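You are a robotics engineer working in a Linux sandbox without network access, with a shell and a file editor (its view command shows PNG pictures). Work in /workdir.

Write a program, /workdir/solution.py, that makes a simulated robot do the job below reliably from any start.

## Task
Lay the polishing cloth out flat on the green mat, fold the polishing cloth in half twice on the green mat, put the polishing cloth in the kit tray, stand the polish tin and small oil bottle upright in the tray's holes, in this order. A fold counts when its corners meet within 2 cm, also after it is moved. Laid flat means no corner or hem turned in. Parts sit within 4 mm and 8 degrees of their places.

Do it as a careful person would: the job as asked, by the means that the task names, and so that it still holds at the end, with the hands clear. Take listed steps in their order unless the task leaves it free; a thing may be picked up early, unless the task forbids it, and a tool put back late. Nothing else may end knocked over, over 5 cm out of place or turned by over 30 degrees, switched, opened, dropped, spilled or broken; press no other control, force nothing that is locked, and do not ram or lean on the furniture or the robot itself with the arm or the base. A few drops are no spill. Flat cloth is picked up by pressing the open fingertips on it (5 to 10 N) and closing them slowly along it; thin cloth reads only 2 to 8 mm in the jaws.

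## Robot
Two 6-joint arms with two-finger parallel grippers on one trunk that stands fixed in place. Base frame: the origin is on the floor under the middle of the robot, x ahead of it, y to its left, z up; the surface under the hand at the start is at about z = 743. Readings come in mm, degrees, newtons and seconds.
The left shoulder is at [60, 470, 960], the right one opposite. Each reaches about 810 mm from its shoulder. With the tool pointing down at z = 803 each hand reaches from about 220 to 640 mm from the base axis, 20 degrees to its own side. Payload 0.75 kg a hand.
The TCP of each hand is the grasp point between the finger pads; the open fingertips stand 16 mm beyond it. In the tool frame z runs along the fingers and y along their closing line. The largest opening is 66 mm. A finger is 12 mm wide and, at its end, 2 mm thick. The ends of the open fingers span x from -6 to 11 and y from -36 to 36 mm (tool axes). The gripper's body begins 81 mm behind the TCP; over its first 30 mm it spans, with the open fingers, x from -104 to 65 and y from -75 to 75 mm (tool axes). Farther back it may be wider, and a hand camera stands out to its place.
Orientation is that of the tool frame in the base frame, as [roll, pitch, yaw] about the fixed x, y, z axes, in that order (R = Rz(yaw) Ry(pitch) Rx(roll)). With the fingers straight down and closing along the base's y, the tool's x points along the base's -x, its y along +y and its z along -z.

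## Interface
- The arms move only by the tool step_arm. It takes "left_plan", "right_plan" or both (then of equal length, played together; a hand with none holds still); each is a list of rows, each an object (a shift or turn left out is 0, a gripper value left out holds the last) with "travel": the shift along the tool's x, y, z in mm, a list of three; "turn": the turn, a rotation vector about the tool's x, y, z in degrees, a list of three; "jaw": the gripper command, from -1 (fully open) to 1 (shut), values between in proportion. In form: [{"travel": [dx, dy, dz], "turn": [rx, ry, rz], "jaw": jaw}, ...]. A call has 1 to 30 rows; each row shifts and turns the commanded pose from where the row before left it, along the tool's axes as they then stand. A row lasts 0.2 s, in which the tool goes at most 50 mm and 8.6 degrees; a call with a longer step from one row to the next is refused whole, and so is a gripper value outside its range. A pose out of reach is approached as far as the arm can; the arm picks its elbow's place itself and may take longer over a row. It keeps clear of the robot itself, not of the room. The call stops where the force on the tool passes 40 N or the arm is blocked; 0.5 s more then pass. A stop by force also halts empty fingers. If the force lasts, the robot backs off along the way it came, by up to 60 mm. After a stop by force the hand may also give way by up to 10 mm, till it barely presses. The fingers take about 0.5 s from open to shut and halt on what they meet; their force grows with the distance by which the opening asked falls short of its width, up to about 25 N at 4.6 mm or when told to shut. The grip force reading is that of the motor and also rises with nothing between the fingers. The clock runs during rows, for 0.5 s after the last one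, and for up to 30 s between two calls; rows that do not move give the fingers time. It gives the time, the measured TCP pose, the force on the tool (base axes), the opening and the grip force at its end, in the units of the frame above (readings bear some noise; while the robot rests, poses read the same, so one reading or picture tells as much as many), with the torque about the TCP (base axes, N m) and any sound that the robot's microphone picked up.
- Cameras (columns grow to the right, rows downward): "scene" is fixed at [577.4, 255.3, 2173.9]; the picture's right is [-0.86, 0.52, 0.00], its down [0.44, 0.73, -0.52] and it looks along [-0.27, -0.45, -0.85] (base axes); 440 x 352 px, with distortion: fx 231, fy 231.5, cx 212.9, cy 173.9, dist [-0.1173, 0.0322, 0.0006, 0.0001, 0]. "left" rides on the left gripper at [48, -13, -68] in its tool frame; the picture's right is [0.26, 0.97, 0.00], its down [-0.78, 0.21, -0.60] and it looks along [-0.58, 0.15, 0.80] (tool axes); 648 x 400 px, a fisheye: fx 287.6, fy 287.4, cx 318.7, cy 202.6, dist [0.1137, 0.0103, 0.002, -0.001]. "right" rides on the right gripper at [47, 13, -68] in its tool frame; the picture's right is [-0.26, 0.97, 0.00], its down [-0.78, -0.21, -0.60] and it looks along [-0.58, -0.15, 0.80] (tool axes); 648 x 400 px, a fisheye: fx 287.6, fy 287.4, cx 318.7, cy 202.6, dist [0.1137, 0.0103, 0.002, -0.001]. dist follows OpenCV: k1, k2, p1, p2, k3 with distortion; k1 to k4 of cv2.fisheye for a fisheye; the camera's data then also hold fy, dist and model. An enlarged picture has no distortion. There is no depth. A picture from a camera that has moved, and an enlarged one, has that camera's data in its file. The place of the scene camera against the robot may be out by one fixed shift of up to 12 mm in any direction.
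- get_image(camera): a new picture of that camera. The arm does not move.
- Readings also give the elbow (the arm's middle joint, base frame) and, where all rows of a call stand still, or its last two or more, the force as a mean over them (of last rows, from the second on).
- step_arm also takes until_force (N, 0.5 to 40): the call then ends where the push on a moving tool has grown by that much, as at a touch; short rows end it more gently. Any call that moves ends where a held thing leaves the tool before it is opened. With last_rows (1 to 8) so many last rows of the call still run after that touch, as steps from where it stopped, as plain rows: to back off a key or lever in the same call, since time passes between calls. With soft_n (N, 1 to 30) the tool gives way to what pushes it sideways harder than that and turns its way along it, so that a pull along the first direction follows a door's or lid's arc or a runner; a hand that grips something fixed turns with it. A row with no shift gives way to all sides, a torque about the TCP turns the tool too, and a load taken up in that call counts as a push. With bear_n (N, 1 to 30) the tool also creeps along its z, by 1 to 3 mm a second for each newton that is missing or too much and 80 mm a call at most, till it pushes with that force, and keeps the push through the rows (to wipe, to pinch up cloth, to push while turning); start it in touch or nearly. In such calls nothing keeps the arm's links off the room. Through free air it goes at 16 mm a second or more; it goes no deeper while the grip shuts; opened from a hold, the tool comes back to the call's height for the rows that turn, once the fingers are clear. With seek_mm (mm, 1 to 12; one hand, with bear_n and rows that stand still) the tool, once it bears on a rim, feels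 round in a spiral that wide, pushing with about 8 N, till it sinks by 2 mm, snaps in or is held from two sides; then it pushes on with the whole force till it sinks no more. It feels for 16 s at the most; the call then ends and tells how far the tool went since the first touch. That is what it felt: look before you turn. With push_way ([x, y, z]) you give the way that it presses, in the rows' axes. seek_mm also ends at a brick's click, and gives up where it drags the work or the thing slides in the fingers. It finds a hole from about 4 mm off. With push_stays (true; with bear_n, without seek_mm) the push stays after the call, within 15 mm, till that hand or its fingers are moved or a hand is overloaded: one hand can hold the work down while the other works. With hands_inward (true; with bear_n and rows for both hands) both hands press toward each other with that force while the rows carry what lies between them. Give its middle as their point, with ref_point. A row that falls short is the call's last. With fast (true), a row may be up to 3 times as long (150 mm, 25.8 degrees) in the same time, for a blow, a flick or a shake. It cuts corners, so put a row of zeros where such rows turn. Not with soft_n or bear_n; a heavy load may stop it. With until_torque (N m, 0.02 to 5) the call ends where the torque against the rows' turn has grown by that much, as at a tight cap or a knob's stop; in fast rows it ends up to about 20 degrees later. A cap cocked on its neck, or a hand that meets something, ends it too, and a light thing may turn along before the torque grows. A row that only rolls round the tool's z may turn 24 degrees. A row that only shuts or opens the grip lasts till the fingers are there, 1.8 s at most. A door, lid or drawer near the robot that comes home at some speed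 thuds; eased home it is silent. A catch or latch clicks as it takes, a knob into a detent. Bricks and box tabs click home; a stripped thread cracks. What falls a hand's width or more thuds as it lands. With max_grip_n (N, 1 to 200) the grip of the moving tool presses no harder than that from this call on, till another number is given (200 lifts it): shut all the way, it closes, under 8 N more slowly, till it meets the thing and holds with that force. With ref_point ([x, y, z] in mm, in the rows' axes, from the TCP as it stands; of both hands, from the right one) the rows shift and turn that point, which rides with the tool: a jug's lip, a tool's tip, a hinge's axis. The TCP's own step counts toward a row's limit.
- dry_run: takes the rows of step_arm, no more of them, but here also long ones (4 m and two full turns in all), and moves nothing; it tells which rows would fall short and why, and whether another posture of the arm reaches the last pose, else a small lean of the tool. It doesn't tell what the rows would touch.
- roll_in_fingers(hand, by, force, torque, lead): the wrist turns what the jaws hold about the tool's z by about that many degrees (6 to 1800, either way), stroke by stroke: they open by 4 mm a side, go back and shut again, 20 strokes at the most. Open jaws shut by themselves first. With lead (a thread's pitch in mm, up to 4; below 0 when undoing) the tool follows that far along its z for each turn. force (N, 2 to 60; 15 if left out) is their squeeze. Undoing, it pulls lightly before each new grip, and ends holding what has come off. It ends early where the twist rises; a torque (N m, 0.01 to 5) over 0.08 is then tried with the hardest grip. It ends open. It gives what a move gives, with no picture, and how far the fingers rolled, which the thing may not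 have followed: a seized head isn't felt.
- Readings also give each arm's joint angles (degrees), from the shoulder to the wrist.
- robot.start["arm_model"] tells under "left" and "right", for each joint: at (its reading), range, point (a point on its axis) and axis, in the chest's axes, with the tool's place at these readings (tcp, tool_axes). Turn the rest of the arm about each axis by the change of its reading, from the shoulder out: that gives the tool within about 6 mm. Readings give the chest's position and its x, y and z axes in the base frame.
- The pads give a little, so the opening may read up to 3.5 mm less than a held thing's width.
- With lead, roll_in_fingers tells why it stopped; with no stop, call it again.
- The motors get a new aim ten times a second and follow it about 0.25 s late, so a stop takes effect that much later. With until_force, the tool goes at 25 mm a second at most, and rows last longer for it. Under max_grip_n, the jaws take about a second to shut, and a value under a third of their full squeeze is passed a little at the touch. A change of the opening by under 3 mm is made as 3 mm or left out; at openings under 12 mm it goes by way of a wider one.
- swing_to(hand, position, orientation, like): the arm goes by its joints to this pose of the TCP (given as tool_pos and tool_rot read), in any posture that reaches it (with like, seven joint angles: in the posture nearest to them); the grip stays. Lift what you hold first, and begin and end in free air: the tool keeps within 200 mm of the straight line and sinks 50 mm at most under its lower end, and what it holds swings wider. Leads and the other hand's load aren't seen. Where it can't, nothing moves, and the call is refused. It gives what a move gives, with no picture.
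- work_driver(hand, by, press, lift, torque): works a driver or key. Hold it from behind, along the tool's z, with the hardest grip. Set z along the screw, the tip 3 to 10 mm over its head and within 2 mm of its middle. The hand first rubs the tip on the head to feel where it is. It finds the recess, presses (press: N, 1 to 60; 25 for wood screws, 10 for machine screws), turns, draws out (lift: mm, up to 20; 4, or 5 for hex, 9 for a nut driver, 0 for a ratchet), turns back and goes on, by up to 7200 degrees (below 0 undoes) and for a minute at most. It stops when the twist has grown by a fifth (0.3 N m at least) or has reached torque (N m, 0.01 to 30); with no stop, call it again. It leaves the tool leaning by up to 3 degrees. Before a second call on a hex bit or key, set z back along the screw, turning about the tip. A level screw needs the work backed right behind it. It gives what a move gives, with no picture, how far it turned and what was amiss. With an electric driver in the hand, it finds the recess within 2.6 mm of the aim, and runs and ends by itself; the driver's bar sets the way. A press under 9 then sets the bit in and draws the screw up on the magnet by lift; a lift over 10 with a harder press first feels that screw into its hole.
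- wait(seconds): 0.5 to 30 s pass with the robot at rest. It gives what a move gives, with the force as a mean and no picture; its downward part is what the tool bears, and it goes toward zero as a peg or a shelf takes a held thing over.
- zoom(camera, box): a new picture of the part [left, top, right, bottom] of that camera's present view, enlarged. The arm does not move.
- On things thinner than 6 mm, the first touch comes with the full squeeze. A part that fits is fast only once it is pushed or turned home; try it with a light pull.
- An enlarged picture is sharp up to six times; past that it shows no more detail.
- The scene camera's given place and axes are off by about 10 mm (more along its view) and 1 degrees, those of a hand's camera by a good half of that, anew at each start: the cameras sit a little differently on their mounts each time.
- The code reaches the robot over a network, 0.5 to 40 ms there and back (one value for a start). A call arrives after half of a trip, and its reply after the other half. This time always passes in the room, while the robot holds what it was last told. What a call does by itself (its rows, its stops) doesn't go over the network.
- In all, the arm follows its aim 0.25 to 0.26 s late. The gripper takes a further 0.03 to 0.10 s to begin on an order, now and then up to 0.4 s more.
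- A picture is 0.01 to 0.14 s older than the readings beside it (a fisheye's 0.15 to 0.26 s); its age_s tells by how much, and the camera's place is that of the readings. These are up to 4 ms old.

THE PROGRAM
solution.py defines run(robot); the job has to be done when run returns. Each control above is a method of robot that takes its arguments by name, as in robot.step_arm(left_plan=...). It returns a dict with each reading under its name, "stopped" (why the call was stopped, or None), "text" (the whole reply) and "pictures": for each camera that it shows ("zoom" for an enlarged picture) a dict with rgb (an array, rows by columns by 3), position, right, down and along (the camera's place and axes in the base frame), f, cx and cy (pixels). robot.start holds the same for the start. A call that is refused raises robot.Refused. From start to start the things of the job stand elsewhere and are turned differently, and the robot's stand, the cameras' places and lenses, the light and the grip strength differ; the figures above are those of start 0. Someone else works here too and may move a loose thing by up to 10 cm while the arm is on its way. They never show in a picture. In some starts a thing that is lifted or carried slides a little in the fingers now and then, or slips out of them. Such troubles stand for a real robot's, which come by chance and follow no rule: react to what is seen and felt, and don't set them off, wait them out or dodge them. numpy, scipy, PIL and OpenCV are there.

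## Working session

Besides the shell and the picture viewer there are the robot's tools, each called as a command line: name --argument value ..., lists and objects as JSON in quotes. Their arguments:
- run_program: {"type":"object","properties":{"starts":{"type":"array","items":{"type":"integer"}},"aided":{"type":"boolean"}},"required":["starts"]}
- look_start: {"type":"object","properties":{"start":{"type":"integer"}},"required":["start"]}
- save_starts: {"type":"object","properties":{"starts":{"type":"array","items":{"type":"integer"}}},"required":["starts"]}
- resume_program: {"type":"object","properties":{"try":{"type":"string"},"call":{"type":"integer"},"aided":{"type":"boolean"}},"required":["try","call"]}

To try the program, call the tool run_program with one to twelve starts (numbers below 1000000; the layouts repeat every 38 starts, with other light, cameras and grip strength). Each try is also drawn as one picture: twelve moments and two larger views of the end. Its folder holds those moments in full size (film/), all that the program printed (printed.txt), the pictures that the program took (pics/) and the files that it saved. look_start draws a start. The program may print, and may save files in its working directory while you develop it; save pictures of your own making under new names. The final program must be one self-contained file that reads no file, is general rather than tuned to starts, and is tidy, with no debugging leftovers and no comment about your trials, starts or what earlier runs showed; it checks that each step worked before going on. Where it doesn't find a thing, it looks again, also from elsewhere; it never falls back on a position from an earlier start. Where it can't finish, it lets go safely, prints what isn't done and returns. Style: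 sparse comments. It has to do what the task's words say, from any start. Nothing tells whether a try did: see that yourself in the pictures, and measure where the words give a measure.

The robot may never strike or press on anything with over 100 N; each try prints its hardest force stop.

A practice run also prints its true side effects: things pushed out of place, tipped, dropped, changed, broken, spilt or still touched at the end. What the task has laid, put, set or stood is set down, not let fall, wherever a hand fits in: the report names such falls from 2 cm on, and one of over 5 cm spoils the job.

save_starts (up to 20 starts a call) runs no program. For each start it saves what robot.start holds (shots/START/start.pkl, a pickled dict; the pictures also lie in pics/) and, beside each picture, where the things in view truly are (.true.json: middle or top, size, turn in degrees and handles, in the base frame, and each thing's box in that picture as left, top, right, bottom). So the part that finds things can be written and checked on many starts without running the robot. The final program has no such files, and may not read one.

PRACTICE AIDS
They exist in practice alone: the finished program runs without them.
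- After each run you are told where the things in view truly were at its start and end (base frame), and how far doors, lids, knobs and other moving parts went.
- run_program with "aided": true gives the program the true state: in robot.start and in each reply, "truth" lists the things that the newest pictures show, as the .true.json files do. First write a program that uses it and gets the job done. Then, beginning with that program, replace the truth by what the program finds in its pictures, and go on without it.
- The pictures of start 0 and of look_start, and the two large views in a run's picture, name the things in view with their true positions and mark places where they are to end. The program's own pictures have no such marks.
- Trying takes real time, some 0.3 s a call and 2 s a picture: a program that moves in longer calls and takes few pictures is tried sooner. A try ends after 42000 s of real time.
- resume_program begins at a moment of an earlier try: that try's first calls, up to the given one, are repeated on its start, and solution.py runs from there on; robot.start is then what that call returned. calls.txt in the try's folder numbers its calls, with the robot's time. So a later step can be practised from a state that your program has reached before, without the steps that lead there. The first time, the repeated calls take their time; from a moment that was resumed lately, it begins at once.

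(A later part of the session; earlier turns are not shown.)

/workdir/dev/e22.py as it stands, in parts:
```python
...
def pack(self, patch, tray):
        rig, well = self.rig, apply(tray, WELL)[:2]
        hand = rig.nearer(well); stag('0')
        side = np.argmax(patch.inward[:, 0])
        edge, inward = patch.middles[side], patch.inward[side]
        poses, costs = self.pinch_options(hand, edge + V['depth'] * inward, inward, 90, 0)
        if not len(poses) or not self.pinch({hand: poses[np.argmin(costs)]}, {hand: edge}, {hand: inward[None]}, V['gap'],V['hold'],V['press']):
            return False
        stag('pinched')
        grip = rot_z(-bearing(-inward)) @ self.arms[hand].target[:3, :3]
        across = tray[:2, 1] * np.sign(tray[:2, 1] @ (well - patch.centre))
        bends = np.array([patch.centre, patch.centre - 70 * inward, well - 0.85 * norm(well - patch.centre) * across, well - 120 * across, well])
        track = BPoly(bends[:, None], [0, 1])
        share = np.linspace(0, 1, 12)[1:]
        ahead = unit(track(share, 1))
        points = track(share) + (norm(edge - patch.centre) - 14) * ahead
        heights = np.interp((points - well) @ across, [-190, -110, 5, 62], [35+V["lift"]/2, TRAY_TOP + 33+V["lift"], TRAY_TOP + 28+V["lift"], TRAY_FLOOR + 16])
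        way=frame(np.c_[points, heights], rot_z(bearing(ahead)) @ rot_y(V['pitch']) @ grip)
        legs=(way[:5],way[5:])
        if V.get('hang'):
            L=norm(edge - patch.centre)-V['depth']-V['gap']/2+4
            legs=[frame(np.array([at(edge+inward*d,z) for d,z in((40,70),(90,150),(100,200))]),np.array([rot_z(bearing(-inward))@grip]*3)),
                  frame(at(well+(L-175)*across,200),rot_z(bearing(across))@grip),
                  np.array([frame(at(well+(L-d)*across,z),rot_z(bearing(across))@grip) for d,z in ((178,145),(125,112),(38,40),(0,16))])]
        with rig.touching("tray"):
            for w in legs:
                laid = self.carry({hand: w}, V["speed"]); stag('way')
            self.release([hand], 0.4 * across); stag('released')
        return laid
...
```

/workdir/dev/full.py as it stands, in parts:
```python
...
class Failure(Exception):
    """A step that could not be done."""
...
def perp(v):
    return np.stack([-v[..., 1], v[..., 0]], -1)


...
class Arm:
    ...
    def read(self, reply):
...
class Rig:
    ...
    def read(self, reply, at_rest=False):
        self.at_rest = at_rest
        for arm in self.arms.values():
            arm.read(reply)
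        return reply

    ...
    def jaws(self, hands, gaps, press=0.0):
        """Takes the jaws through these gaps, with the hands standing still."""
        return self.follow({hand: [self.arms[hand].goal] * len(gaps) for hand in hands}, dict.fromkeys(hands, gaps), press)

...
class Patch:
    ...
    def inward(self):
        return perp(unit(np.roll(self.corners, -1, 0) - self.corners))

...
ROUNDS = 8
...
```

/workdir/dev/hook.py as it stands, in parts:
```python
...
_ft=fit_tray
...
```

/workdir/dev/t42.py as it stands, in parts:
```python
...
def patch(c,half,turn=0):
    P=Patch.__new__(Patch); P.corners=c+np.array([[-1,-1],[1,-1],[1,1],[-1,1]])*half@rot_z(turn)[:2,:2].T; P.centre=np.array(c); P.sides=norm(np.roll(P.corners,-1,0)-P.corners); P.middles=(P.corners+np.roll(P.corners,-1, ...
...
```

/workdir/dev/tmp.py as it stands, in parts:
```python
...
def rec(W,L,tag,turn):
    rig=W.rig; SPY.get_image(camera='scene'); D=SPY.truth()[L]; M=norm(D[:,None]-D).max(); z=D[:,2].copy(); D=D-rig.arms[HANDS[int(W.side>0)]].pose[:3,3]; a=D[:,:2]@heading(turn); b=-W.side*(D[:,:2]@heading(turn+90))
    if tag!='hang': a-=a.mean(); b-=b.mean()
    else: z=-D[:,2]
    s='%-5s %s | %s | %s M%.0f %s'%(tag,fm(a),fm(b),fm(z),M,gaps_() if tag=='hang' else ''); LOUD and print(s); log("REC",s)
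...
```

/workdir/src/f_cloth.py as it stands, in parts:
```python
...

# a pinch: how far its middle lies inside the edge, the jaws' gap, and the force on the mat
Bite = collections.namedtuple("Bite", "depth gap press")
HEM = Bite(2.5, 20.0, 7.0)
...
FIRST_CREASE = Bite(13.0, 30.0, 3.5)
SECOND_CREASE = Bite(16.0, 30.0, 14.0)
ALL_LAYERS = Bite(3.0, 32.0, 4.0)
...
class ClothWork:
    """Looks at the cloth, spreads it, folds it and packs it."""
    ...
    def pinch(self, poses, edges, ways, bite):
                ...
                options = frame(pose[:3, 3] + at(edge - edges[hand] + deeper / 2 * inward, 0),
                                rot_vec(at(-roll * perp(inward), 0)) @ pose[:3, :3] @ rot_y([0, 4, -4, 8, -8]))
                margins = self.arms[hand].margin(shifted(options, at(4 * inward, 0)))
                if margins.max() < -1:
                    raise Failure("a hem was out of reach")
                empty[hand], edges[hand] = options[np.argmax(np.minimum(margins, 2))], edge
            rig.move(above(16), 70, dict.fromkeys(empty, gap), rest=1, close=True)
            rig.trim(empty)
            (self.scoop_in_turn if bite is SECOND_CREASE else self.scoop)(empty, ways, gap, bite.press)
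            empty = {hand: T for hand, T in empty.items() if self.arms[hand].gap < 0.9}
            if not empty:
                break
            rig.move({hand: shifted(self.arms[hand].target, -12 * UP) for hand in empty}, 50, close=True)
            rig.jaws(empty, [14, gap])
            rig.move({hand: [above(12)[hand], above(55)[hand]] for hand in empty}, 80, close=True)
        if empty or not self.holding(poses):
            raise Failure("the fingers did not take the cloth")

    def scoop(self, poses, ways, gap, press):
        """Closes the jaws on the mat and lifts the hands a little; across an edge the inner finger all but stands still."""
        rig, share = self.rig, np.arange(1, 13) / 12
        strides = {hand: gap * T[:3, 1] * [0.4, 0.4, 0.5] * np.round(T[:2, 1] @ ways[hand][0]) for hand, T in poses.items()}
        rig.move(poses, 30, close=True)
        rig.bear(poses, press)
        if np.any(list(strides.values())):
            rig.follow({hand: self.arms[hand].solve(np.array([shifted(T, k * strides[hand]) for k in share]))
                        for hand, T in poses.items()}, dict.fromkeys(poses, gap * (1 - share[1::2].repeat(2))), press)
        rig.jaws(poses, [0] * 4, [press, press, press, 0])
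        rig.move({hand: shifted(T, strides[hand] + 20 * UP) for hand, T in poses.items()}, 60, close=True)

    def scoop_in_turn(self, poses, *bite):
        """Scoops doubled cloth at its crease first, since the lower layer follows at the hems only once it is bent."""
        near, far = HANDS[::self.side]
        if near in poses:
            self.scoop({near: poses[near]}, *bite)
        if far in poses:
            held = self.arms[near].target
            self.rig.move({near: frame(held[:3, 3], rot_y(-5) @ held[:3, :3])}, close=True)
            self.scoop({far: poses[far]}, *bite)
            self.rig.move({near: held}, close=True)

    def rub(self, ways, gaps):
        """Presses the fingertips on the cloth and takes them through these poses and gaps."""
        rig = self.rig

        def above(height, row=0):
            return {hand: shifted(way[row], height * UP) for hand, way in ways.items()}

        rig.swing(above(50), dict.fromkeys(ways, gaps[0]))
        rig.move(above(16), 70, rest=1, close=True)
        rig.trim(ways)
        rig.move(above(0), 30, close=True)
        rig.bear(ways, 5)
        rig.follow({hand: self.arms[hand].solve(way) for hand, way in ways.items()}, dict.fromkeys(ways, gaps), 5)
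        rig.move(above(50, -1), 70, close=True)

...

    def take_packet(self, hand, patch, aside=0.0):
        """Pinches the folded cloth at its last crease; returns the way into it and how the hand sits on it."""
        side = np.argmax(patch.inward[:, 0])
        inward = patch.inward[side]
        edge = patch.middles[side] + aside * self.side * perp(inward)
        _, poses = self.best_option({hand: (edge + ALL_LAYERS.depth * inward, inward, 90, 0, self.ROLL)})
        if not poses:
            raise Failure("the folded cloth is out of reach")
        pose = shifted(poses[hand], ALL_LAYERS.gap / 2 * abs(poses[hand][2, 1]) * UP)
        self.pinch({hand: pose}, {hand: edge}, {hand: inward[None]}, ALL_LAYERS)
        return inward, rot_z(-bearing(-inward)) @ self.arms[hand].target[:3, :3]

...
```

```bash
cd /workdir; cat src/d_rig.py; cat src/i_job.py
```

```text
# ---------------------------------------------------------------- moving and looking

class Rig:
    """Both arms and their cameras."""

    # the upper front edge of the robot's plate, and the upper front left corner of its trunk
    PLATE_EDGE = np.array([186.0, 0.0, 838.0])
    TRUNK_CORNER = np.array([108.0, 100.0, 1500.0])
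    LEANS = np.moveaxis(np.mgrid[-90:91:6.0, -90:91:6.0], 0, -1)

    def __init__(self, robot):
        self.robot = robot
        self.arms = {hand: Arm(hand, robot.start) for hand in HANDS}
        self.lenses = {hand: Lens(robot.start["pictures"][hand]) for hand in HANDS}
        self.calibration = Calibration(self.arms)
        self.casts = {}
        self.things = {}
        self.anchored = set()
        self.at_rest = True

    @property
    def front(self):
        """The spot before the robot where both hands work best."""
        return (self.arms["left"].root + self.arms["right"].root) / 2 + [370, 0]

    def nearer(self, point):
        return min(HANDS, key=lambda hand: norm(self.arms[hand].root - point[:2]))

    @contextlib.contextmanager
    def touching(self, name):
        """Lets the hands come close to this thing for a while."""
        thing = self.things.pop(name)
        try:
            yield
        finally:
            self.things[name] = thing

    def send(self, joints, gaps=None, **options):
        """Plays rows of joint commands; tells why the robot stopped short of their end, if it did."""
        paths = {hand: np.vstack([self.arms[hand].command, rows]) for hand, rows in joints.items()}
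        parts = np.ceil(leg_lengths({hand: self.arms[hand].tool(path) for hand, path in paths.items()}, 48, 8.2))
        marks = np.concatenate([[0], *(row + np.arange(1, count + 1) / count for row, count in enumerate(parts))])
        plans = {}
        for hand, path in paths.items():
            tools = self.arms[hand].tool(np.transpose([np.interp(marks, np.arange(len(path)), q) for q in path.T]))
            plans[hand] = [{"travel": step[:3, 3].round(6).tolist(), "turn": vec_rot(step[:3, :3]).round(6).tolist()}
                           for step in np.linalg.inv(tools[:-1]) @ tools[1:]]
            if gaps and hand in gaps:
                openings = np.atleast_1d(gaps[hand])
                for row, gap in zip(plans[hand], np.interp(marks[1:] - 1, np.arange(len(openings)), openings)):
                    row["jaw"] = float(1 - 2 * gap / FULL_GAP)
            self.arms[hand].command = path[-1]
        for first in range(0, len(marks) - 1, 30):
            reply = self.read(self.robot.step_arm(
                **{hand + "_plan": plan[first:first + 30] for hand, plan in plans.items()}, **options))
            if reply["stopped"] or "out of reach" in reply["text"]:
                self.anchor(joints)
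                return reply["stopped"] or "out of reach"
        return ""

    def read(self, reply, at_rest=False):
        self.at_rest = at_rest
        for arm in self.arms.values():
            arm.read(reply)
        return reply

    def pause(self, seconds):
        self.read(self.robot.wait(seconds=seconds), at_rest=True)

    def anchor(self, hands):
        """Holds the hands where they are, by a command that does not build on the ones before."""
        self.anchored.update(hands)
        for hand in hands:
            arm = self.arms[hand]
            arm.goal, arm.lead = arm.joints.copy(), np.zeros(6)
            arm.command = arm.aim(arm.goal, 0)
            tool = arm.tool(arm.command)
            angles = Rotation.from_matrix(tool[:3, :3]).as_euler("xyz", degrees=True)
            with contextlib.suppress(self.robot.Refused):
                self.read(self.robot.swing_to(hand=hand, position=tool[:3, 3].tolist(),
                                              orientation=angles.tolist(), like=arm.posture))

    def follow(self, joints, gaps=None, press=0.0):
        """Follows joint paths; gaps and press may change from row to row."""
        return self.send({hand: [self.arms[hand].aim(*row) for row in zip(path, np.broadcast_to(press, len(path)))]
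                          for hand, path in joints.items()}, gaps)

    def jaws(self, hands, gaps, press=0.0):
        """Takes the jaws through these gaps, with the hands standing still."""
        return self.follow({hand: [self.arms[hand].goal] * len(gaps) for hand in hands}, dict.fromkeys(hands, gaps), press)

    def bear(self, hands, press):
        """Presses down where the hands stand."""
        self.follow({hand: [self.arms[hand].goal] * 2 for hand in hands}, press=[press / 2, press])

    def room(self, hand, joints):
        """Clearance of an arm from the bench, the robot's own plate and the things about."""
        arm = self.arms[hand]
        balls = arm.balls(joints)
        plate = apply(arm.base, self.PLATE_EDGE)
        gaps = [balls[..., 2:, 2] - arm.RADII[2:], norm(np.maximum((balls - plate)[..., ::2], 0)) - arm.RADII]
        trunk = (arm.base[:2, 3], self.TRUNK_CORNER[:2], self.TRUNK_CORNER[2] + arm.base[2, 3])
        for centre, half, top in (trunk, *self.things.values()):
            outside = np.concatenate([np.abs(balls[..., :2] - centre) - half, balls[..., 2:] - top], -1)
            gaps.append(norm(np.maximum(outside, 0)) - arm.RADII)
        return np.concatenate(gaps, -1).min(-1)

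    def apart(self, joints):
        """Clearance between the arms; one that is not named stands still."""
        left, right = (arm.balls(joints.get(hand, arm.goal)) for hand, arm in self.arms.items())
        radii = Arm.RADII + Arm.BERTHS
        return (norm(left[..., :, None, :] - right[..., None, :, :]) - radii - radii[:, None]).min((-1, -2))

    def feasible(self, poses, slack=0.0):
        """Which of the hands' poses are within reach and clear of everything."""
        joints = {hand: self.arms[hand].solve(T) for hand, T in poses.items()}
        ok = self.apart(joints) > 10 - 5 * slack
        for hand, T in poses.items():
            ok = ok & (self.arms[hand].margin(T) > -slack) & (self.room(hand, joints[hand]) > 6 - 3 * slack)
        return ok

    def clear_above(self, hand, poses):
        """Which poses the hand can go straight down to, with the other one at rest."""
        away = {OTHER[hand]: self.arms[OTHER[hand]].home}
        return np.all([self.feasible({hand: shifted(poses, z * UP), **away}) for z in (-2, 65)], 0)

    def move(self, ways, speed=150.0, gaps=None, rest=0, ease=False, close=False):
        """Moves the hands together along straight lines through their lists of poses.

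        A close move is a short one that is meant to come near things."""
        ways = {hand: [self.arms[hand].target, *np.reshape(way, (-1, 4, 4))] for hand, way in ways.items()}
        times = np.r_[0, np.cumsum(leg_lengths(ways, 0.2 * speed, 6))]
        count = int(np.ceil(times[-1])) + 3 * ease
        pace = np.minimum(np.minimum(np.arange(count), np.arange(count)[::-1]) + 1, 4 if ease else 1)
        ticks = np.r_[np.cumsum(pace) / pace.sum(), np.ones(rest)] * times[-1]
        poses = {hand: along(way, np.interp(ticks, times, np.arange(len(times)))) for hand, way in ways.items()}
        if not close and not self.feasible({hand: T[min(2, count - 1):] for hand, T in poses.items()}, slack=3).all():
            raise Failure("a move was out of reach or in the way of something")
        stop = self.follow({hand: self.arms[hand].solve(T) for hand, T in poses.items()}, gaps)
        if not stop:
            self.recover(hand for hand in ways if self.arms[hand].target[2, 3] > 14)
        return stop

    def recover(self, hands):
        """An anchor on the mat may leave the command some way off; in free air that shows and is made good."""
        for hand in self.anchored.intersection(hands):
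            arm = self.arms[hand]
            self.anchored.remove(hand)
            if (arm.pose - arm.target)[2, 3] > 5:
                arm.command = arm.command + arm.joints - arm.goal

    def settle(self, hand, pose, tolerance):
        """Comes down to a pose aslant, so that the joints' friction repeats, till the hand is there."""
        arm = self.arms[hand]
        for _ in range(4):
            self.move({hand: [shifted(pose, at(6 * heading(arm.outward(pose[:3, 3]) + 90), 14)), pose]}, 45, close=True)
            self.trim([hand])
            if norm((arm.pose - pose)[:2, 3]) < tolerance:
                return

    def seek(self, hand):
        """Lets the robot feel for a hole with what the hand holds."""
        self.send({hand: [self.arms[hand].command] * 3}, bear_n=6, seek_mm=5)
        self.anchor([hand])

    def strains(self, hand, ideal, partner=None):
        """Costs of a grid of leans from an ideal pose, and the grid's two axes.

        With the other hand's fingertips at partner, leaning about the line to it is cheap."""
        arm, point = self.arms[hand], ideal[:3, 3]
        line = heading(arm.outward(point)) if partner is None else (partner - point)[:2]
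        axes = unit([at(line, 0), at(perp(line), 0)])
        poses = frame(point, rot_vec(self.LEANS.reshape(-1, 2) @ axes) @ ideal[:3, :3])
        joints = arm.solve(poses)
        if partner is None:
            spare = self.apart({hand: joints}) - 20
        else:
            spare = norm(line) / 2 - 7 - ((arm.balls(joints) - point) @ axes[0] + arm.RADII)[:, :len(arm.BALLS)].max(1)
        short = np.maximum([4 - arm.margin(poses, roll=False), 6 - self.room(hand, joints) / 2, -spare / 2], 0).sum(0)
        costs = norm(self.LEANS / [70, 70 if partner is None else 40]) ** 2
        return costs + 0.3 * short.reshape(costs.shape) ** 2, axes

    def leaning(self, hand, ideals, partners):
        """Poses near the ideal ones that lean smoothly, and no more than reach and room need."""
        costs, axes = zip(*(self.strains(hand, T, partner) for T, partner in zip(ideals, partners)))
        size = len(self.LEANS)
        totals = [(norm(self.LEANS) / 16) ** 2 + costs[0]]
        steps = -(norm(self.LEANS[size // 2 - 2:size // 2 + 3, size // 2 - 2:size // 2 + 3]) / 16) ** 2
        for cost in costs[1:]:
            totals.append(ndimage.grey_erosion(totals[-1], structure=steps, mode="nearest") + cost)
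        leans = []
        for total in totals[::-1]:
            step = (norm(self.LEANS - leans[-1]) / 16) ** 2 if leans else 0
            leans.append(self.LEANS.reshape(-1, 2)[np.argmin(total + step)])
        leans = ndimage.gaussian_filter1d(leans[::-1], 0.7, axis=0, mode="nearest")
        poses = frame(ideals[:, :3, 3], rot_vec(np.einsum("ni,nij->nj", leans, axes)) @ ideals[:, :3, :3])
        return self.arms[hand].within_limits(poses)

    def steer(self, ways):
        """Close-set poses along lists of ideal poses, leant to stay within reach."""
        ways = {hand: [self.arms[hand].target, *np.reshape(way, (-1, 4, 4))] for hand, way in ways.items()}
        counts = np.ceil(leg_lengths(ways, 22, 8))
        marks = np.concatenate([leg + np.arange(1, count + 1) / count for leg, count in enumerate(counts)])
        ideals = {hand: along(way, marks) for hand, way in ways.items()}
        return {hand: self.leaning(hand, T, ideals[OTHER[hand]][:, :3, 3] if len(ways) == 2 else [None] * len(T))
                for hand, T in ideals.items()}

    def route(self, stages):
        """Joint paths through these stages, or None if they come too near something."""
        here = {hand: arm.goal for hand, arm in self.arms.items()}
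        legs = []
        for stage in stages:
            count = 1
            for hand, end in stage.items():
                tools = self.arms[hand].chain(np.linspace(here[hand], end, 21))
                steps = np.linalg.inv(tools[:-1]) @ tools[1:]
                count = max(count, norm(steps[:, :3, 3]).max() / 1.9, norm(vec_rot(steps[:, :3, :3])).max() / 0.31)
            ticks = np.cumsum(np.r_[0, np.ones(int(count + 0.4)), 0.5, 0.15])[:, None]
            legs.append({hand: q + (stage.get(hand, q) - q) * ticks / ticks[-1] for hand, q in here.items()})
            here.update(stage)
        moving = {hand for stage in stages for hand in stage}
        joints = {hand: np.vstack([legs[0][hand][:1], *(leg[hand][1:] for leg in legs)]) for hand in moving}
        checks = [(self.apart(joints), 25)]
        for hand, path in joints.items():
            checks += [(self.room(hand, path), 25), (self.arms[hand].place(path)[:, 2, 3], 100)]
        if any(gaps.min() < min(wanted, gaps[0] - 5, max(gaps[-1] - 5, 0)) for gaps, wanted in checks):
            return None
        return {hand: path[1:] for hand, path in joints.items()}

    def swing(self, poses, gaps=None, spare=1):
        """Moves the hands through free air by their joints, by a detour if need be."""
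        ends = {hand: self.arms[hand].solve(pose) for hand, pose in poses.items()}
        homes = {hand: self.arms[hand].solve(self.arms[hand].home) for hand in poses}
        singly = [{hand: end} for hand, end in ends.items()]
        plans = [[ends], singly, singly[::-1]]
        for share in (0.15, 0.3, 0.6, 1.0):
            plans.append([{hand: share * homes[hand] + (1 - share) * (self.arms[hand].goal + end) / 2
                           for hand, end in ends.items()}, ends])
        for order in itertools.permutations(poses):
            backs = [{hand: np.r_[self.arms[hand].goal[0], homes[hand][1:5], self.arms[hand].goal[5]]} for hand in order]
            fronts = {hand: np.r_[end[0], homes[hand][1:5], end[5]] for hand, end in ends.items()}
            plans.append([*backs, fronts, *singly])
        for detours in np.random.default_rng(0).normal([0, -15, 10, 0, 0, 0], [12, 10, 20, 10, 10, 30], (80, 2, 6)):
            plans.append([{hand: np.clip(end + detour, self.arms[hand].low, self.arms[hand].high)
                           for (hand, end), detour in zip(ends.items(), detours)}, ends])
        for stages in plans:
            joints = self.route(stages)
            if joints:
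                if not self.follow(joints, gaps):
                    return self.trim(joints, 0.5)
                if spare:
                    return self.swing(poses, gaps, spare - 1)
                raise Failure("an arm was stopped on its way")
        raise Failure("no clear way for the arms")

    def withdraw(self, hands=HANDS):
        """Raises the hands and takes them to their places of rest."""
        low = {hand: self.arms[hand] for hand in hands if self.arms[hand].target[2, 3] < 60}
        if low:
            self.move(self.steer({hand: shifted(arm.target, UP * (70 - arm.target[2, 3])) for hand, arm in low.items()}), close=True)
        away = {hand: self.arms[hand].home for hand in hands if not np.allclose(self.arms[hand].target, self.arms[hand].home, atol=1)}
        if away:
            self.swing(away)

    def trim(self, hands, share=1.0):
        """After a move in free air, makes up for what the hands fell short by."""
        for hand in hands:
            arm = self.arms[hand]
            bias = arm.bias + share * (arm.goal - arm.joints)
            arm.bias = np.clip(bias - arm.STRETCH * (bias[2] - np.clip(bias[2], -1.2, 1.2)), -1.5, 1.5)

    def look(self, hand, learn=True):
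        """A picture from a hand; where the mat is in it, the calibration learns from it."""
        arm = self.arms[hand]
        if not self.at_rest:
            self.pause(0.5)
        picture = self.robot.get_image(camera=hand)["pictures"][hand]
        view = View(picture, arm.pose @ arm.eye, self.casts.get(hand))
        known = len(self.calibration.shots[hand])
        found = learn and fit_grid(view, *((15, 5) if known < 4 else (4, 1)))
        if not found:
            return view
        pose, covariance = found
        self.casts[hand] = view.cast
        shifts = fit_cells(view, pose, 300 if known < 1 else 60)
        strays = norm(shifts + pose[:2, 3] - view.pose[:2, 3])
        if len(shifts) == 1 and known < 4 or len(shifts) and known >= 3 and strays.min() < 7:
            view.pose = shifted(pose, at(shifts[np.argmin(strays)], 0))
            self.calibration.add(hand, view.pose, covariance)
            self.calibration.fit()
        return view

    def zoom(self, hand, view, points):
        """An enlarged picture of the part of a view, just taken, that holds these points."""
        pixels = view.project(points)
        low, high = np.maximum(pixels.min(0), 0), np.minimum(pixels.max(0), view.lens.size)
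        if (high - low).min() < 10:
            return view
        picture = self.robot.zoom(camera=hand, box=[int(x) for x in (*low, *high)])["pictures"]["zoom"]
        return View(picture, view.pose, view.cast)

    def viewpoint(self, hand, point, distance, yaw, slant, row=85):
        """Hand pose that shows the point in this picture row, looking along yaw at this slant."""
        arm, lens = self.arms[hand], self.lenses[hand]
        ray = arm.eye[:3, :3] @ lens.rays([lens.centre[0], row])
        right = unit(arm.eye[:3, 0] - ray * (ray @ arm.eye[:3, 0]))
        sight = hand_pose(point, yaw, slant)[..., :3, :3]
        R = sight @ np.array([np.cross(right, ray), right, ray])
        return frame(point - distance * sight[..., 2] - R @ arm.eye[:3, 3], R)

    def hidden(self, hand, poses, points, joints):
        """For each pose, the share of the points that its camera misses, with the other arm at joints."""
        arm, other, lens = self.arms[hand], self.arms[OTHER[hand]], self.lenses[hand]
        points = np.vstack([points, 0.4 * (points + np.roll(points, 1, 0)) + 0.2 * points.mean(0)])
        eyes = (poses @ arm.eye)[:, None, :3, 3]
        sights = unit(points - eyes)
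        rays = sights @ poses[:, :3, :3]
        outside = (np.abs(lens.pixels(rays @ arm.eye[:3, :3]) - lens.size / 2) > lens.size / 2 - 6).any(-1)
        jaws = arm.eye[:3, 3] + rays * ((np.sign(rays[..., 1:2]) * 32 - arm.eye[1, 3]) / rays[..., 1:2])
        fingers = (jaws[..., 2] < 3) & (np.abs(jaws[..., 0]) < 12 - 0.25 * jaws[..., 2])
        plate = apply(arm.base, self.PLATE_EDGE) - eyes
        ledge = sights[..., 0] * plate[..., 2] / sights[..., 2] < plate[..., 0]
        limbs = (norm(np.cross(other.balls(joints) - eyes[:, :, None], sights[:, :, None])) < other.RADII).any(-1)
        return (outside | fingers | ledge | limbs).mean(1)

    def lookout(self, hand, points, slant=0.0, turn=0.0, partner=None):
        """A near pose from which the hand sees the points at about this slant and turn, with the other hand at partner."""
        arm, other = self.arms[hand], self.arms[OTHER[hand]]
        centre = (points.min(0) + points.max(0)) / 2
        turns, slants, distances = (a.ravel() for a in np.mgrid[-45:46:15, 16:65:6, 220:561:40])
        poses = np.vstack([self.viewpoint(hand, centre, distances[:, None], arm.outward(centre) + turns, slants, row)
                           for row in (90, 115, 140)])
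        cost = np.tile(np.abs(slants - slant) + 0.3 * np.abs(turns - turn) + distances / 10, 3)
        partner = other.target if partner is None else partner
        joints = {hand: arm.solve(poses), other.hand: other.solve(partner)}
        ok = (arm.margin(poses) > 1) & (self.room(hand, joints[hand]) > 25) & (self.apart(joints) > 35)
        if not ok.any():
            return None
        return poses[ok][np.argmin(cost[ok] + 250 * self.hidden(hand, poses[ok], points, joints[other.hand]))]

    def inspect(self, hand, points, slant=0.0, turn=0.0):
        """Takes a hand to where it sees the points; returns an enlarged view of them, or None."""
        pose = self.lookout(hand, points, slant, turn)
        if pose is None:
            return None
        self.swing({hand: pose}, {hand: FULL_GAP})
        return self.zoom(hand, self.look(hand), np.vstack([ring_of(p, 20, z) for p in points for z in (0, 60)]))

    def calibrate(self):
        """Looks at the mat from a spread of postures."""
        # x and y of the point looked at, distance, turn from the arm's direction, slant
        stations = [(0, 60, 450, 0, 22), (-40, 120, 380, 50, 15), (40, 130, 380, -45, 20),
                    (-120, 170, 260, 85, 15), (60, 180, 260, 0, 35), (-130, 170, 240, -70, 15),
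                    (-140, 170, 230, 0, -12), (-60, 100, 420, 20, 10), (0, 150, 330, -20, 30),
                    (-100, 150, 300, 40, 25), (-80, 140, 300, -50, 5)]
        for x, y, distance, turn, slant in stations:
            poses = {}
            for hand, arm in self.arms.items():
                point = np.array([x, SIDE[hand] * y, 0.0])
                options = self.viewpoint(hand, point, distance, arm.outward(point) + SIDE[hand] * turn,
                                         slant + np.arange(0, 30, 5))
                options = options[(arm.margin(options) > 0) & (self.room(hand, arm.solve(options)) > 15)]
                if len(options) and len(self.calibration.shots[hand]) < 7:
                    poses[hand] = options[0]
            if len(poses) == 2 and not self.feasible(poses):
                hand = min(HANDS, key=lambda h: -len(self.calibration.shots[h]))
                poses[hand] = self.arms[hand].home
            if poses and self.feasible(poses):
                self.swing(poses, dict.fromkeys(poses, FULL_GAP))
                for hand in poses:
                    self.look(hand)
        if min(len(shots) for shots in self.calibration.shots.values()) < 4:
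            raise Failure("the green mat was not found")
# ---------------------------------------------------------------- the job

ROUNDS = 8


def stow_cloth(cloth, kit):
    """Spreads, folds and packs the cloth, and begins anew whenever a check fails."""

    def one_round(limit):
        cloth.unpack(kit.tray)
        patch = cloth.fold_twice(cloth.spread(), limit)
        kit.locate_tray()
        cloth.pack(patch, kit.tray)
        cloth.check_packed(kit.tray, limit)

    # the corners' distance is seen to a few millimetres, and later rounds get the benefit of that doubt
    for limit in np.linspace(20, 23, ROUNDS):
        if cloth.attempt(one_round, limit):
            return
    raise Failure("the polishing cloth would not stay neatly folded")


def run(robot):
    rig = Rig(robot)
    open_steps = ["fold the polishing cloth and put it in the tray", *(f"stand the {part.name} in its hole" for part in PARTS)]
    try:
        rig.calibrate()
        kit = KitWork(rig)
        kit.locate(*PARTS)
        kit.locate_tray()
        stow_cloth(ClothWork(rig), kit)
        open_steps.pop(0)
        for part in PARTS:
            kit.stow(part)
            open_steps.pop(0)
    except (Failure, robot.Refused) as failure:
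        print(f"Stopped: {failure}. Not done: {'; '.join(open_steps)}.")
    with contextlib.suppress(Failure, robot.Refused):
        rig.withdraw()
```

```bash
cd /workdir; sed -n 268,284p src/f_cloth.py; cat dev/e64.py; cat dev/x53.py | head -80; cat exp.sh; cat dev/t157.py; wc -l src/*
```

```text
        rig.follow({hand: self.arms[hand].solve(np.array([shifted(T, at(onward * gap / 5, 1 + gap / 2 * abs(T[2, 1]))) for gap in gaps]))
                    for hand, T in poses.items()}, dict.fromkeys(hands, gaps))
        rig.move(rig.steer({hand: [shifted(self.arms[hand].target, at(26 * onward, z)) for z in (3, 60)] for hand in hands}), 70, close=True)

    def best_place(self):
        """The place on the mat for the open cloth's middle from which the hands best take its far corners."""
        free, wanted = MAT_HALF - CLOTH / 2 - [20, 16], self.rig.front - [15, 22 * self.side]

        def cost(place):
            options = [self.pinch_options(hand, place + [CLOTH / 2 + slack, SIDE[hand] * (CLOTH / 2 - self.EAR)], heading(180))
                       for hand in HANDS for slack in (-4, 8)]
            return norm(place - wanted) / 100 + min(sum(costs.min(initial=5) for _, costs in options), 9)

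        return min(np.clip(wanted, -free, free) + np.outer(np.arange(0, 90, 15), [0, -self.side]), key=cost)

    @property
    def bar(self):
LOUD=False; ST={}
_run=run; _ri=Rig.__init__; _sp,_lf,_cp,_pk,_di,_lt=ClothWork.spread,ClothWork.lay_fold,ClothWork.check_packed,ClothWork.pack,Patch.disorder,KitWork.locate_tray
def ri(s,r): _ri(s,r); SPY.rig=s
def aided(): return 'truth' in SPY.start
def sp(s):
    log('SPREAD'); P=_sp(s)
    if aided(): s.L=flat_layers(s,SPY.truth())
    checkpoint(s.rig,'flat',P=P,**ST); return P
def lf(s,g,f):
    P=_lf(s,g,f); tag='packet' if f.turn else 'strip'
    if aided(): rec(s,s.L,tag,f.turn)
    checkpoint(s.rig,tag,P=P,L=getattr(s,'L',None),**ST); return P
def pk(s,*a): return _pk(s,*a)
def cp(s,*a):
    if aided(): rec(s,s.L,'tray',90)
    try: _cp(s,*a)
    finally: checkpoint(s.rig,'packed',P=LASTP[0],**ST)
LASTP=[None]
def di(s,way,sides,bend=None):
    LASTP[0]=s; r=_di(s,way,sides,bend); log('disorder','%.0f V%.0f'%(r,max(s.mismatch(way,k,bend) for k in sides)),s.sides.round(),s.blunt.round()); return r
def lt(s): _lt(s); ST['tray']=s.tray
Rig.__init__=ri; ClothWork.spread,ClothWork.lay_fold,ClothWork.check_packed,ClothWork.pack,Patch.disorder,KitWork.locate_tray=sp,lf,cp,pk,di,lt
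_print=print
def print(*a,**k):
    if k: return _print(*a,**k)
    log('PRINT',*a); str(a[0]).startswith('Trying') or _print(*a)
_sv=ClothWork.survey
def sv(s):
    if SPY.n>LIMIT and traceback.extract_stack()[-2].name=='spread': raise Failure('enough')
    return _sv(s)
ClothWork.survey=sv
LIMIT=330; ROUNDS=1
_rl=ClothWork.release; _tc=ClothWork.take_crease; _ci=ClothWork.__init__
def ci(s,rig): _ci(s,rig); s.folds=(s.folds[0],s.folds[1]._replace(leeway=5))
def tc(s,P,f): s.G=_tc(s,P,f); s.F=f; return s.G
def rl(s,hands,onward):
    if traceback.extract_stack()[-2].name=='lay_fold' and s.F.turn:
        f=s.F; rec(s,s.L,'down',f.turn); b=s.bar
        s.carry(bar_poses([(*b[:2]-d*heading(f.turn),z,b[3],b[4],p) for d,z,p in((20,14,-10),(45,9,15))],s.G),60); rec(s,s.L,'xdrag',f.turn); onward=onward*.6
    _rl(s,hands,onward)
ClothWork.release,ClothWork.take_crease,ClothWork.__init__=rl,tc,ci
@guarded
def run(robot):
    global SNAP,SPY
    SNAP=False; SPY=Spy(robot); _run(SPY); log('END')
def profile(W,P,tag=''):
    rig=W.rig; far=HANDS[int(W.side>0)]; rig.withdraw([OTHER[far]])
    c,ways=P.open_corner(heading(0),W.side); e=c-75*ways[0]
    for slant in (72,66,60):
        v=peek(rig,far,e,bearing(-ways[1]),slant,170,90)
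        if v:
            u=v.project(np.array([at(c+25*ways[0],0),at(c-175*ways[0],0),at(e,45),at(e+15*ways[1],0)])); a=np.maximum(u.min(0),0).astype(int); b=u.max(0).astype(int)
            cv2.imwrite('peek%s.png'%tag,v.rgb[a[1]:b[1],a[0]:b[0],::-1]); return
def fm(v): return ' '.join('%3d'%round(x) for x in v)
def flat_layers(W,F):
    far=np.argsort(F[:,0])[2:]; near=np.argsort(F[:,0])[:2]; A,B=far[np.argsort(-F[far,1])],near[np.argsort(-F[near,1])]; i=int(W.side>0); return [A[i],B[i],B[1-i],A[1-i]]
def rec(W,L,tag,turn):
    rig=W.rig; SPY.get_image(camera='scene'); D=SPY.truth()[L]; M=norm(D[:,None]-D).max(); z=D[:,2].copy(); D=D-rig.arms[HANDS[int(W.side>0)]].pose[:3,3]; a=D[:,:2]@heading(turn); b=-W.side*(D[:,:2]@heading(turn+90))
    if tag!='hang': a-=a.mean(); b-=b.mean()
    else: z=-D[:,2]
    s='%-5s %s | %s | %s M%.0f %s'%(tag,fm(a),fm(b),fm(z),M,gaps_() if tag=='hang' else ''); LOUD and print(s); log("REC",s)
LOUD=True
#!/bin/bash
# exp.sh file: solution.py = parts + hooks + experiment
cd /workdir; ./build.sh && cat dev/full.py dev/hook.py $1 > solution.py && python3 -m py_compile solution.py
import sys,glob,re
for run in sys.argv[1:]:
  for f in sorted(glob.glob('../runs/%s*/log.txt'%run)):
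    o=[]; n=0
    for l in open(f):
        m=re.match(r'\[(\d+) t(\d+) r(\d+)\] (\w+) ?(.*)',l)
        if not m: continue
        k,t=m[4],m[5]
        if k=='SPREAD': n=0; o.append('\n  ')
        if k=='pinch': n+=1
        if k=='patch': u=t.split()[0]
        if k=='CHECKPOINT' and t=='flat': o.append('flat@%s n%d %s'%(m[1],n,u))
        if k=='REC':
            p=t.split('|'); v=[[int(x) for x in re.findall(r'-?\d+',q)][:4] for q in p]
            if t.startswith('strip'): o.append('S%d'%max(sum((r[i]-r[i+1])**2 for r in v)**.5 for i in(0,2)))
            else: o.append('%s[%s]%s'%(t[0].upper(),'|'.join(' '.join(map(str,r)) for r in v[:2]+[v[2][2:]]),t.split()[-1]))
        if k=='disorder': o.append('(%s)@%s'%(' '.join(t.split()[:2]),m[1]))
        if k=='variant': o.append('g'+t[:2])
        if k=='PRINT' and 'did not meet' not in t and 'came apart' not in t: o.append('<%s@%s>'%(t.replace('Trying again: ','')[:26],m[1]))
        if k=='seated': o.append('seated' if t=='True' else '-')
        if k in('END','Traceback'): o.append('%s@%s t%s r%s'%(k,m[1],m[2],m[3]))
    print(f.split('/')[2].replace('start',''),*[x for i,x in enumerate(o) if i>1 or x.strip()])
   152 src/a_geometry.py
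   189 src/b_arm.py
   172 src/c_view.py
   373 src/d_rig.py
   238 src/e_clothsight.py
   539 src/f_cloth.py
   115 src/g_kitsight.py
   186 src/h_kit.py
    39 src/i_job.py
  2003 total
```

```bash
cd /workdir; cat dev/ed.py | head -30; python3 - <<'E'
import re
p='src/f_cloth.py'; s=open(p).read()
a=s.index('    def scoop_in_turn'); b=s.index('    def rub(')
s=s[:a]+s[b:]
s=s.replace("(self.scoop_in_turn if bite is SECOND_CREASE else self.scoop)(empty, ways, gap, bite.press)","self.scoop(empty, ways, bite._replace(gap=gap))")
s=s.replace('''    def scoop(self, poses, ways, gap, press):''','''    def scoop(self, poses, ways, bite):''')
s=s.replace("rig, share = self.rig, np.arange(1, 13) / 12\n","rig, share, gap, press = self.rig, np.arange(1, 13) / 12, bite.gap, bite.press\n")
s=s.replace('''        rig.jaws(poses, [0] * 4, [press, press, press, 0])
''','''        for gaps in bite.stages:
            rig.jaws(poses, gaps, press)
        rig.jaws(poses, [0] * 4, [press, press, press, 0])
''')
s=s.replace('''# a pinch: how far its middle lies inside the edge, the jaws' gap, and the force on the mat
Bite = collections.namedtuple("Bite", "depth gap press")''','''# a pinch: how far its middle lies inside the edge, the jaws' gap, the force on the mat, and the gaps of a slow closing
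Bite = collections.namedtuple("Bite", "depth gap press stages", defaults=[()])''')
s=s.replace("SECOND_CREASE = Bite(16.0, 30.0, 14.0)","SECOND_CREASE = Bite(16.0, 30.0, 12.0, ((26, 22), (18, 14.5), (11, 7.5), (4, 0)))")
s=s.replace("def take_packet(self, hand, patch, aside=0.0):","def take_packet(self, hand, patch):")
s=s.replace('''        inward = patch.inward[side]
        edge = patch.middles[side] + aside * self.side * perp(inward)
''','''        edge, inward = patch.middles[side], patch.inward[side]
''')
open(p,'w').write(s)
s=open('dev/e64.py').read()
a=s.index('LIMIT=330'); b=s.index('@guarded')
s=s[:a]+'''LIMIT=230; ROUNDS=1
_ci=ClothWork.__init__; _dp=ClothWork.deepen; _ft=ClothWork.fold_twice
def dp(s):
    rec(s,s.L,'gath',90*s.side); _dp(s); rec(s,s.L,'deep',90*s.side)
def ft(s,*a):
    _ft(s,*a); raise Failure('fine')
ClothWork.deepen,ClothWork.fold_twice=dp,ft
'''+s[b:]
open('dev/e65.py','w').write(s)
E
cat dev/x53.py dev/e65.py > dev/tmp.py; ./exp.sh dev/tmp.py; grep -n "gath\|def rec" dev/e58.py | head; sed -n 1,60p dev/e58.py
```

```text
def rep(f,old,new,n=1):
    f='/workdir/'+f; s=open(f).read(); assert s.count(old)>=1,('missing',old[:60]); assert n is None or s.count(old)==n,('many',old[:60]); open(f,'w').write(s.replace(old,new))
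def cut(f,a,b,new):
    f='/workdir/'+f; s=open(f).read(); i=s.index(a); j=s.index(b,i+1) if b else len(s); open(f,'w').write(s[:i]+new+s[j:])
def add(f,new): open('/workdir/'+f,'a').write(new)
# bite, near lift, near pull, pitch to go on
PLAN={164:((16,30,14),20,0,0)}
@guarded
def run(robot):
    global SNAP,SECOND_CREASE
    SNAP=False; V=PLAN[run_no()]; print(V); SECOND_CREASE=Bite(*V[0])
    rig=resume(robot); W=ClothWork(rig); W.L=SPY.extra['L']; P=SPY.extra['P']; f=W.folds[1]._replace(pitch=V[3])
    far=HANDS[int(W.side>0)]; near=OTHER[far]; _s=W.scoop
    def scoop(poses,ways,gap,press):
        if len(poses)==1: return _s(poses,ways,gap,press)
        rig.move({far:shifted(poses[far],16*UP)},60,close=True)
        _s({near:poses[near]},ways,gap,press)
        if V[1]!=20 or V[2]: rig.move({near:shifted(poses[near],at(-V[2]*ways[near][0],V[1]))},50,close=True)
        rec(W,W.L,'near',90); rig.zoom(far,rig.look(far,False),ring_of(W.arms[far].pose[:3,3],60,0))
        rig.move({far:poses[far]},30,close=True); _s({far:poses[far]},ways,gap,press); print('scoop',gaps_())
        if V[1]!=20: rig.move({near:shifted(poses[near],at(-V[2]*ways[near][0],20))},50,close=True)
    W.scoop=scoop
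    if not V[3]:
        W.deepen=lambda:None; W.take_crease(P,f); rec(W,W.L,'lift',90); return
    P=W.lay_fold(W.take_crease(P,f),f); rec(W,W.L,'end',f.turn); print('%.2f'%P.disorder(heading(f.turn),f.sides,f.bend))
    checkpoint(rig,'packet',P=P,L=W.L,tray=SPY.extra['tray'])
```

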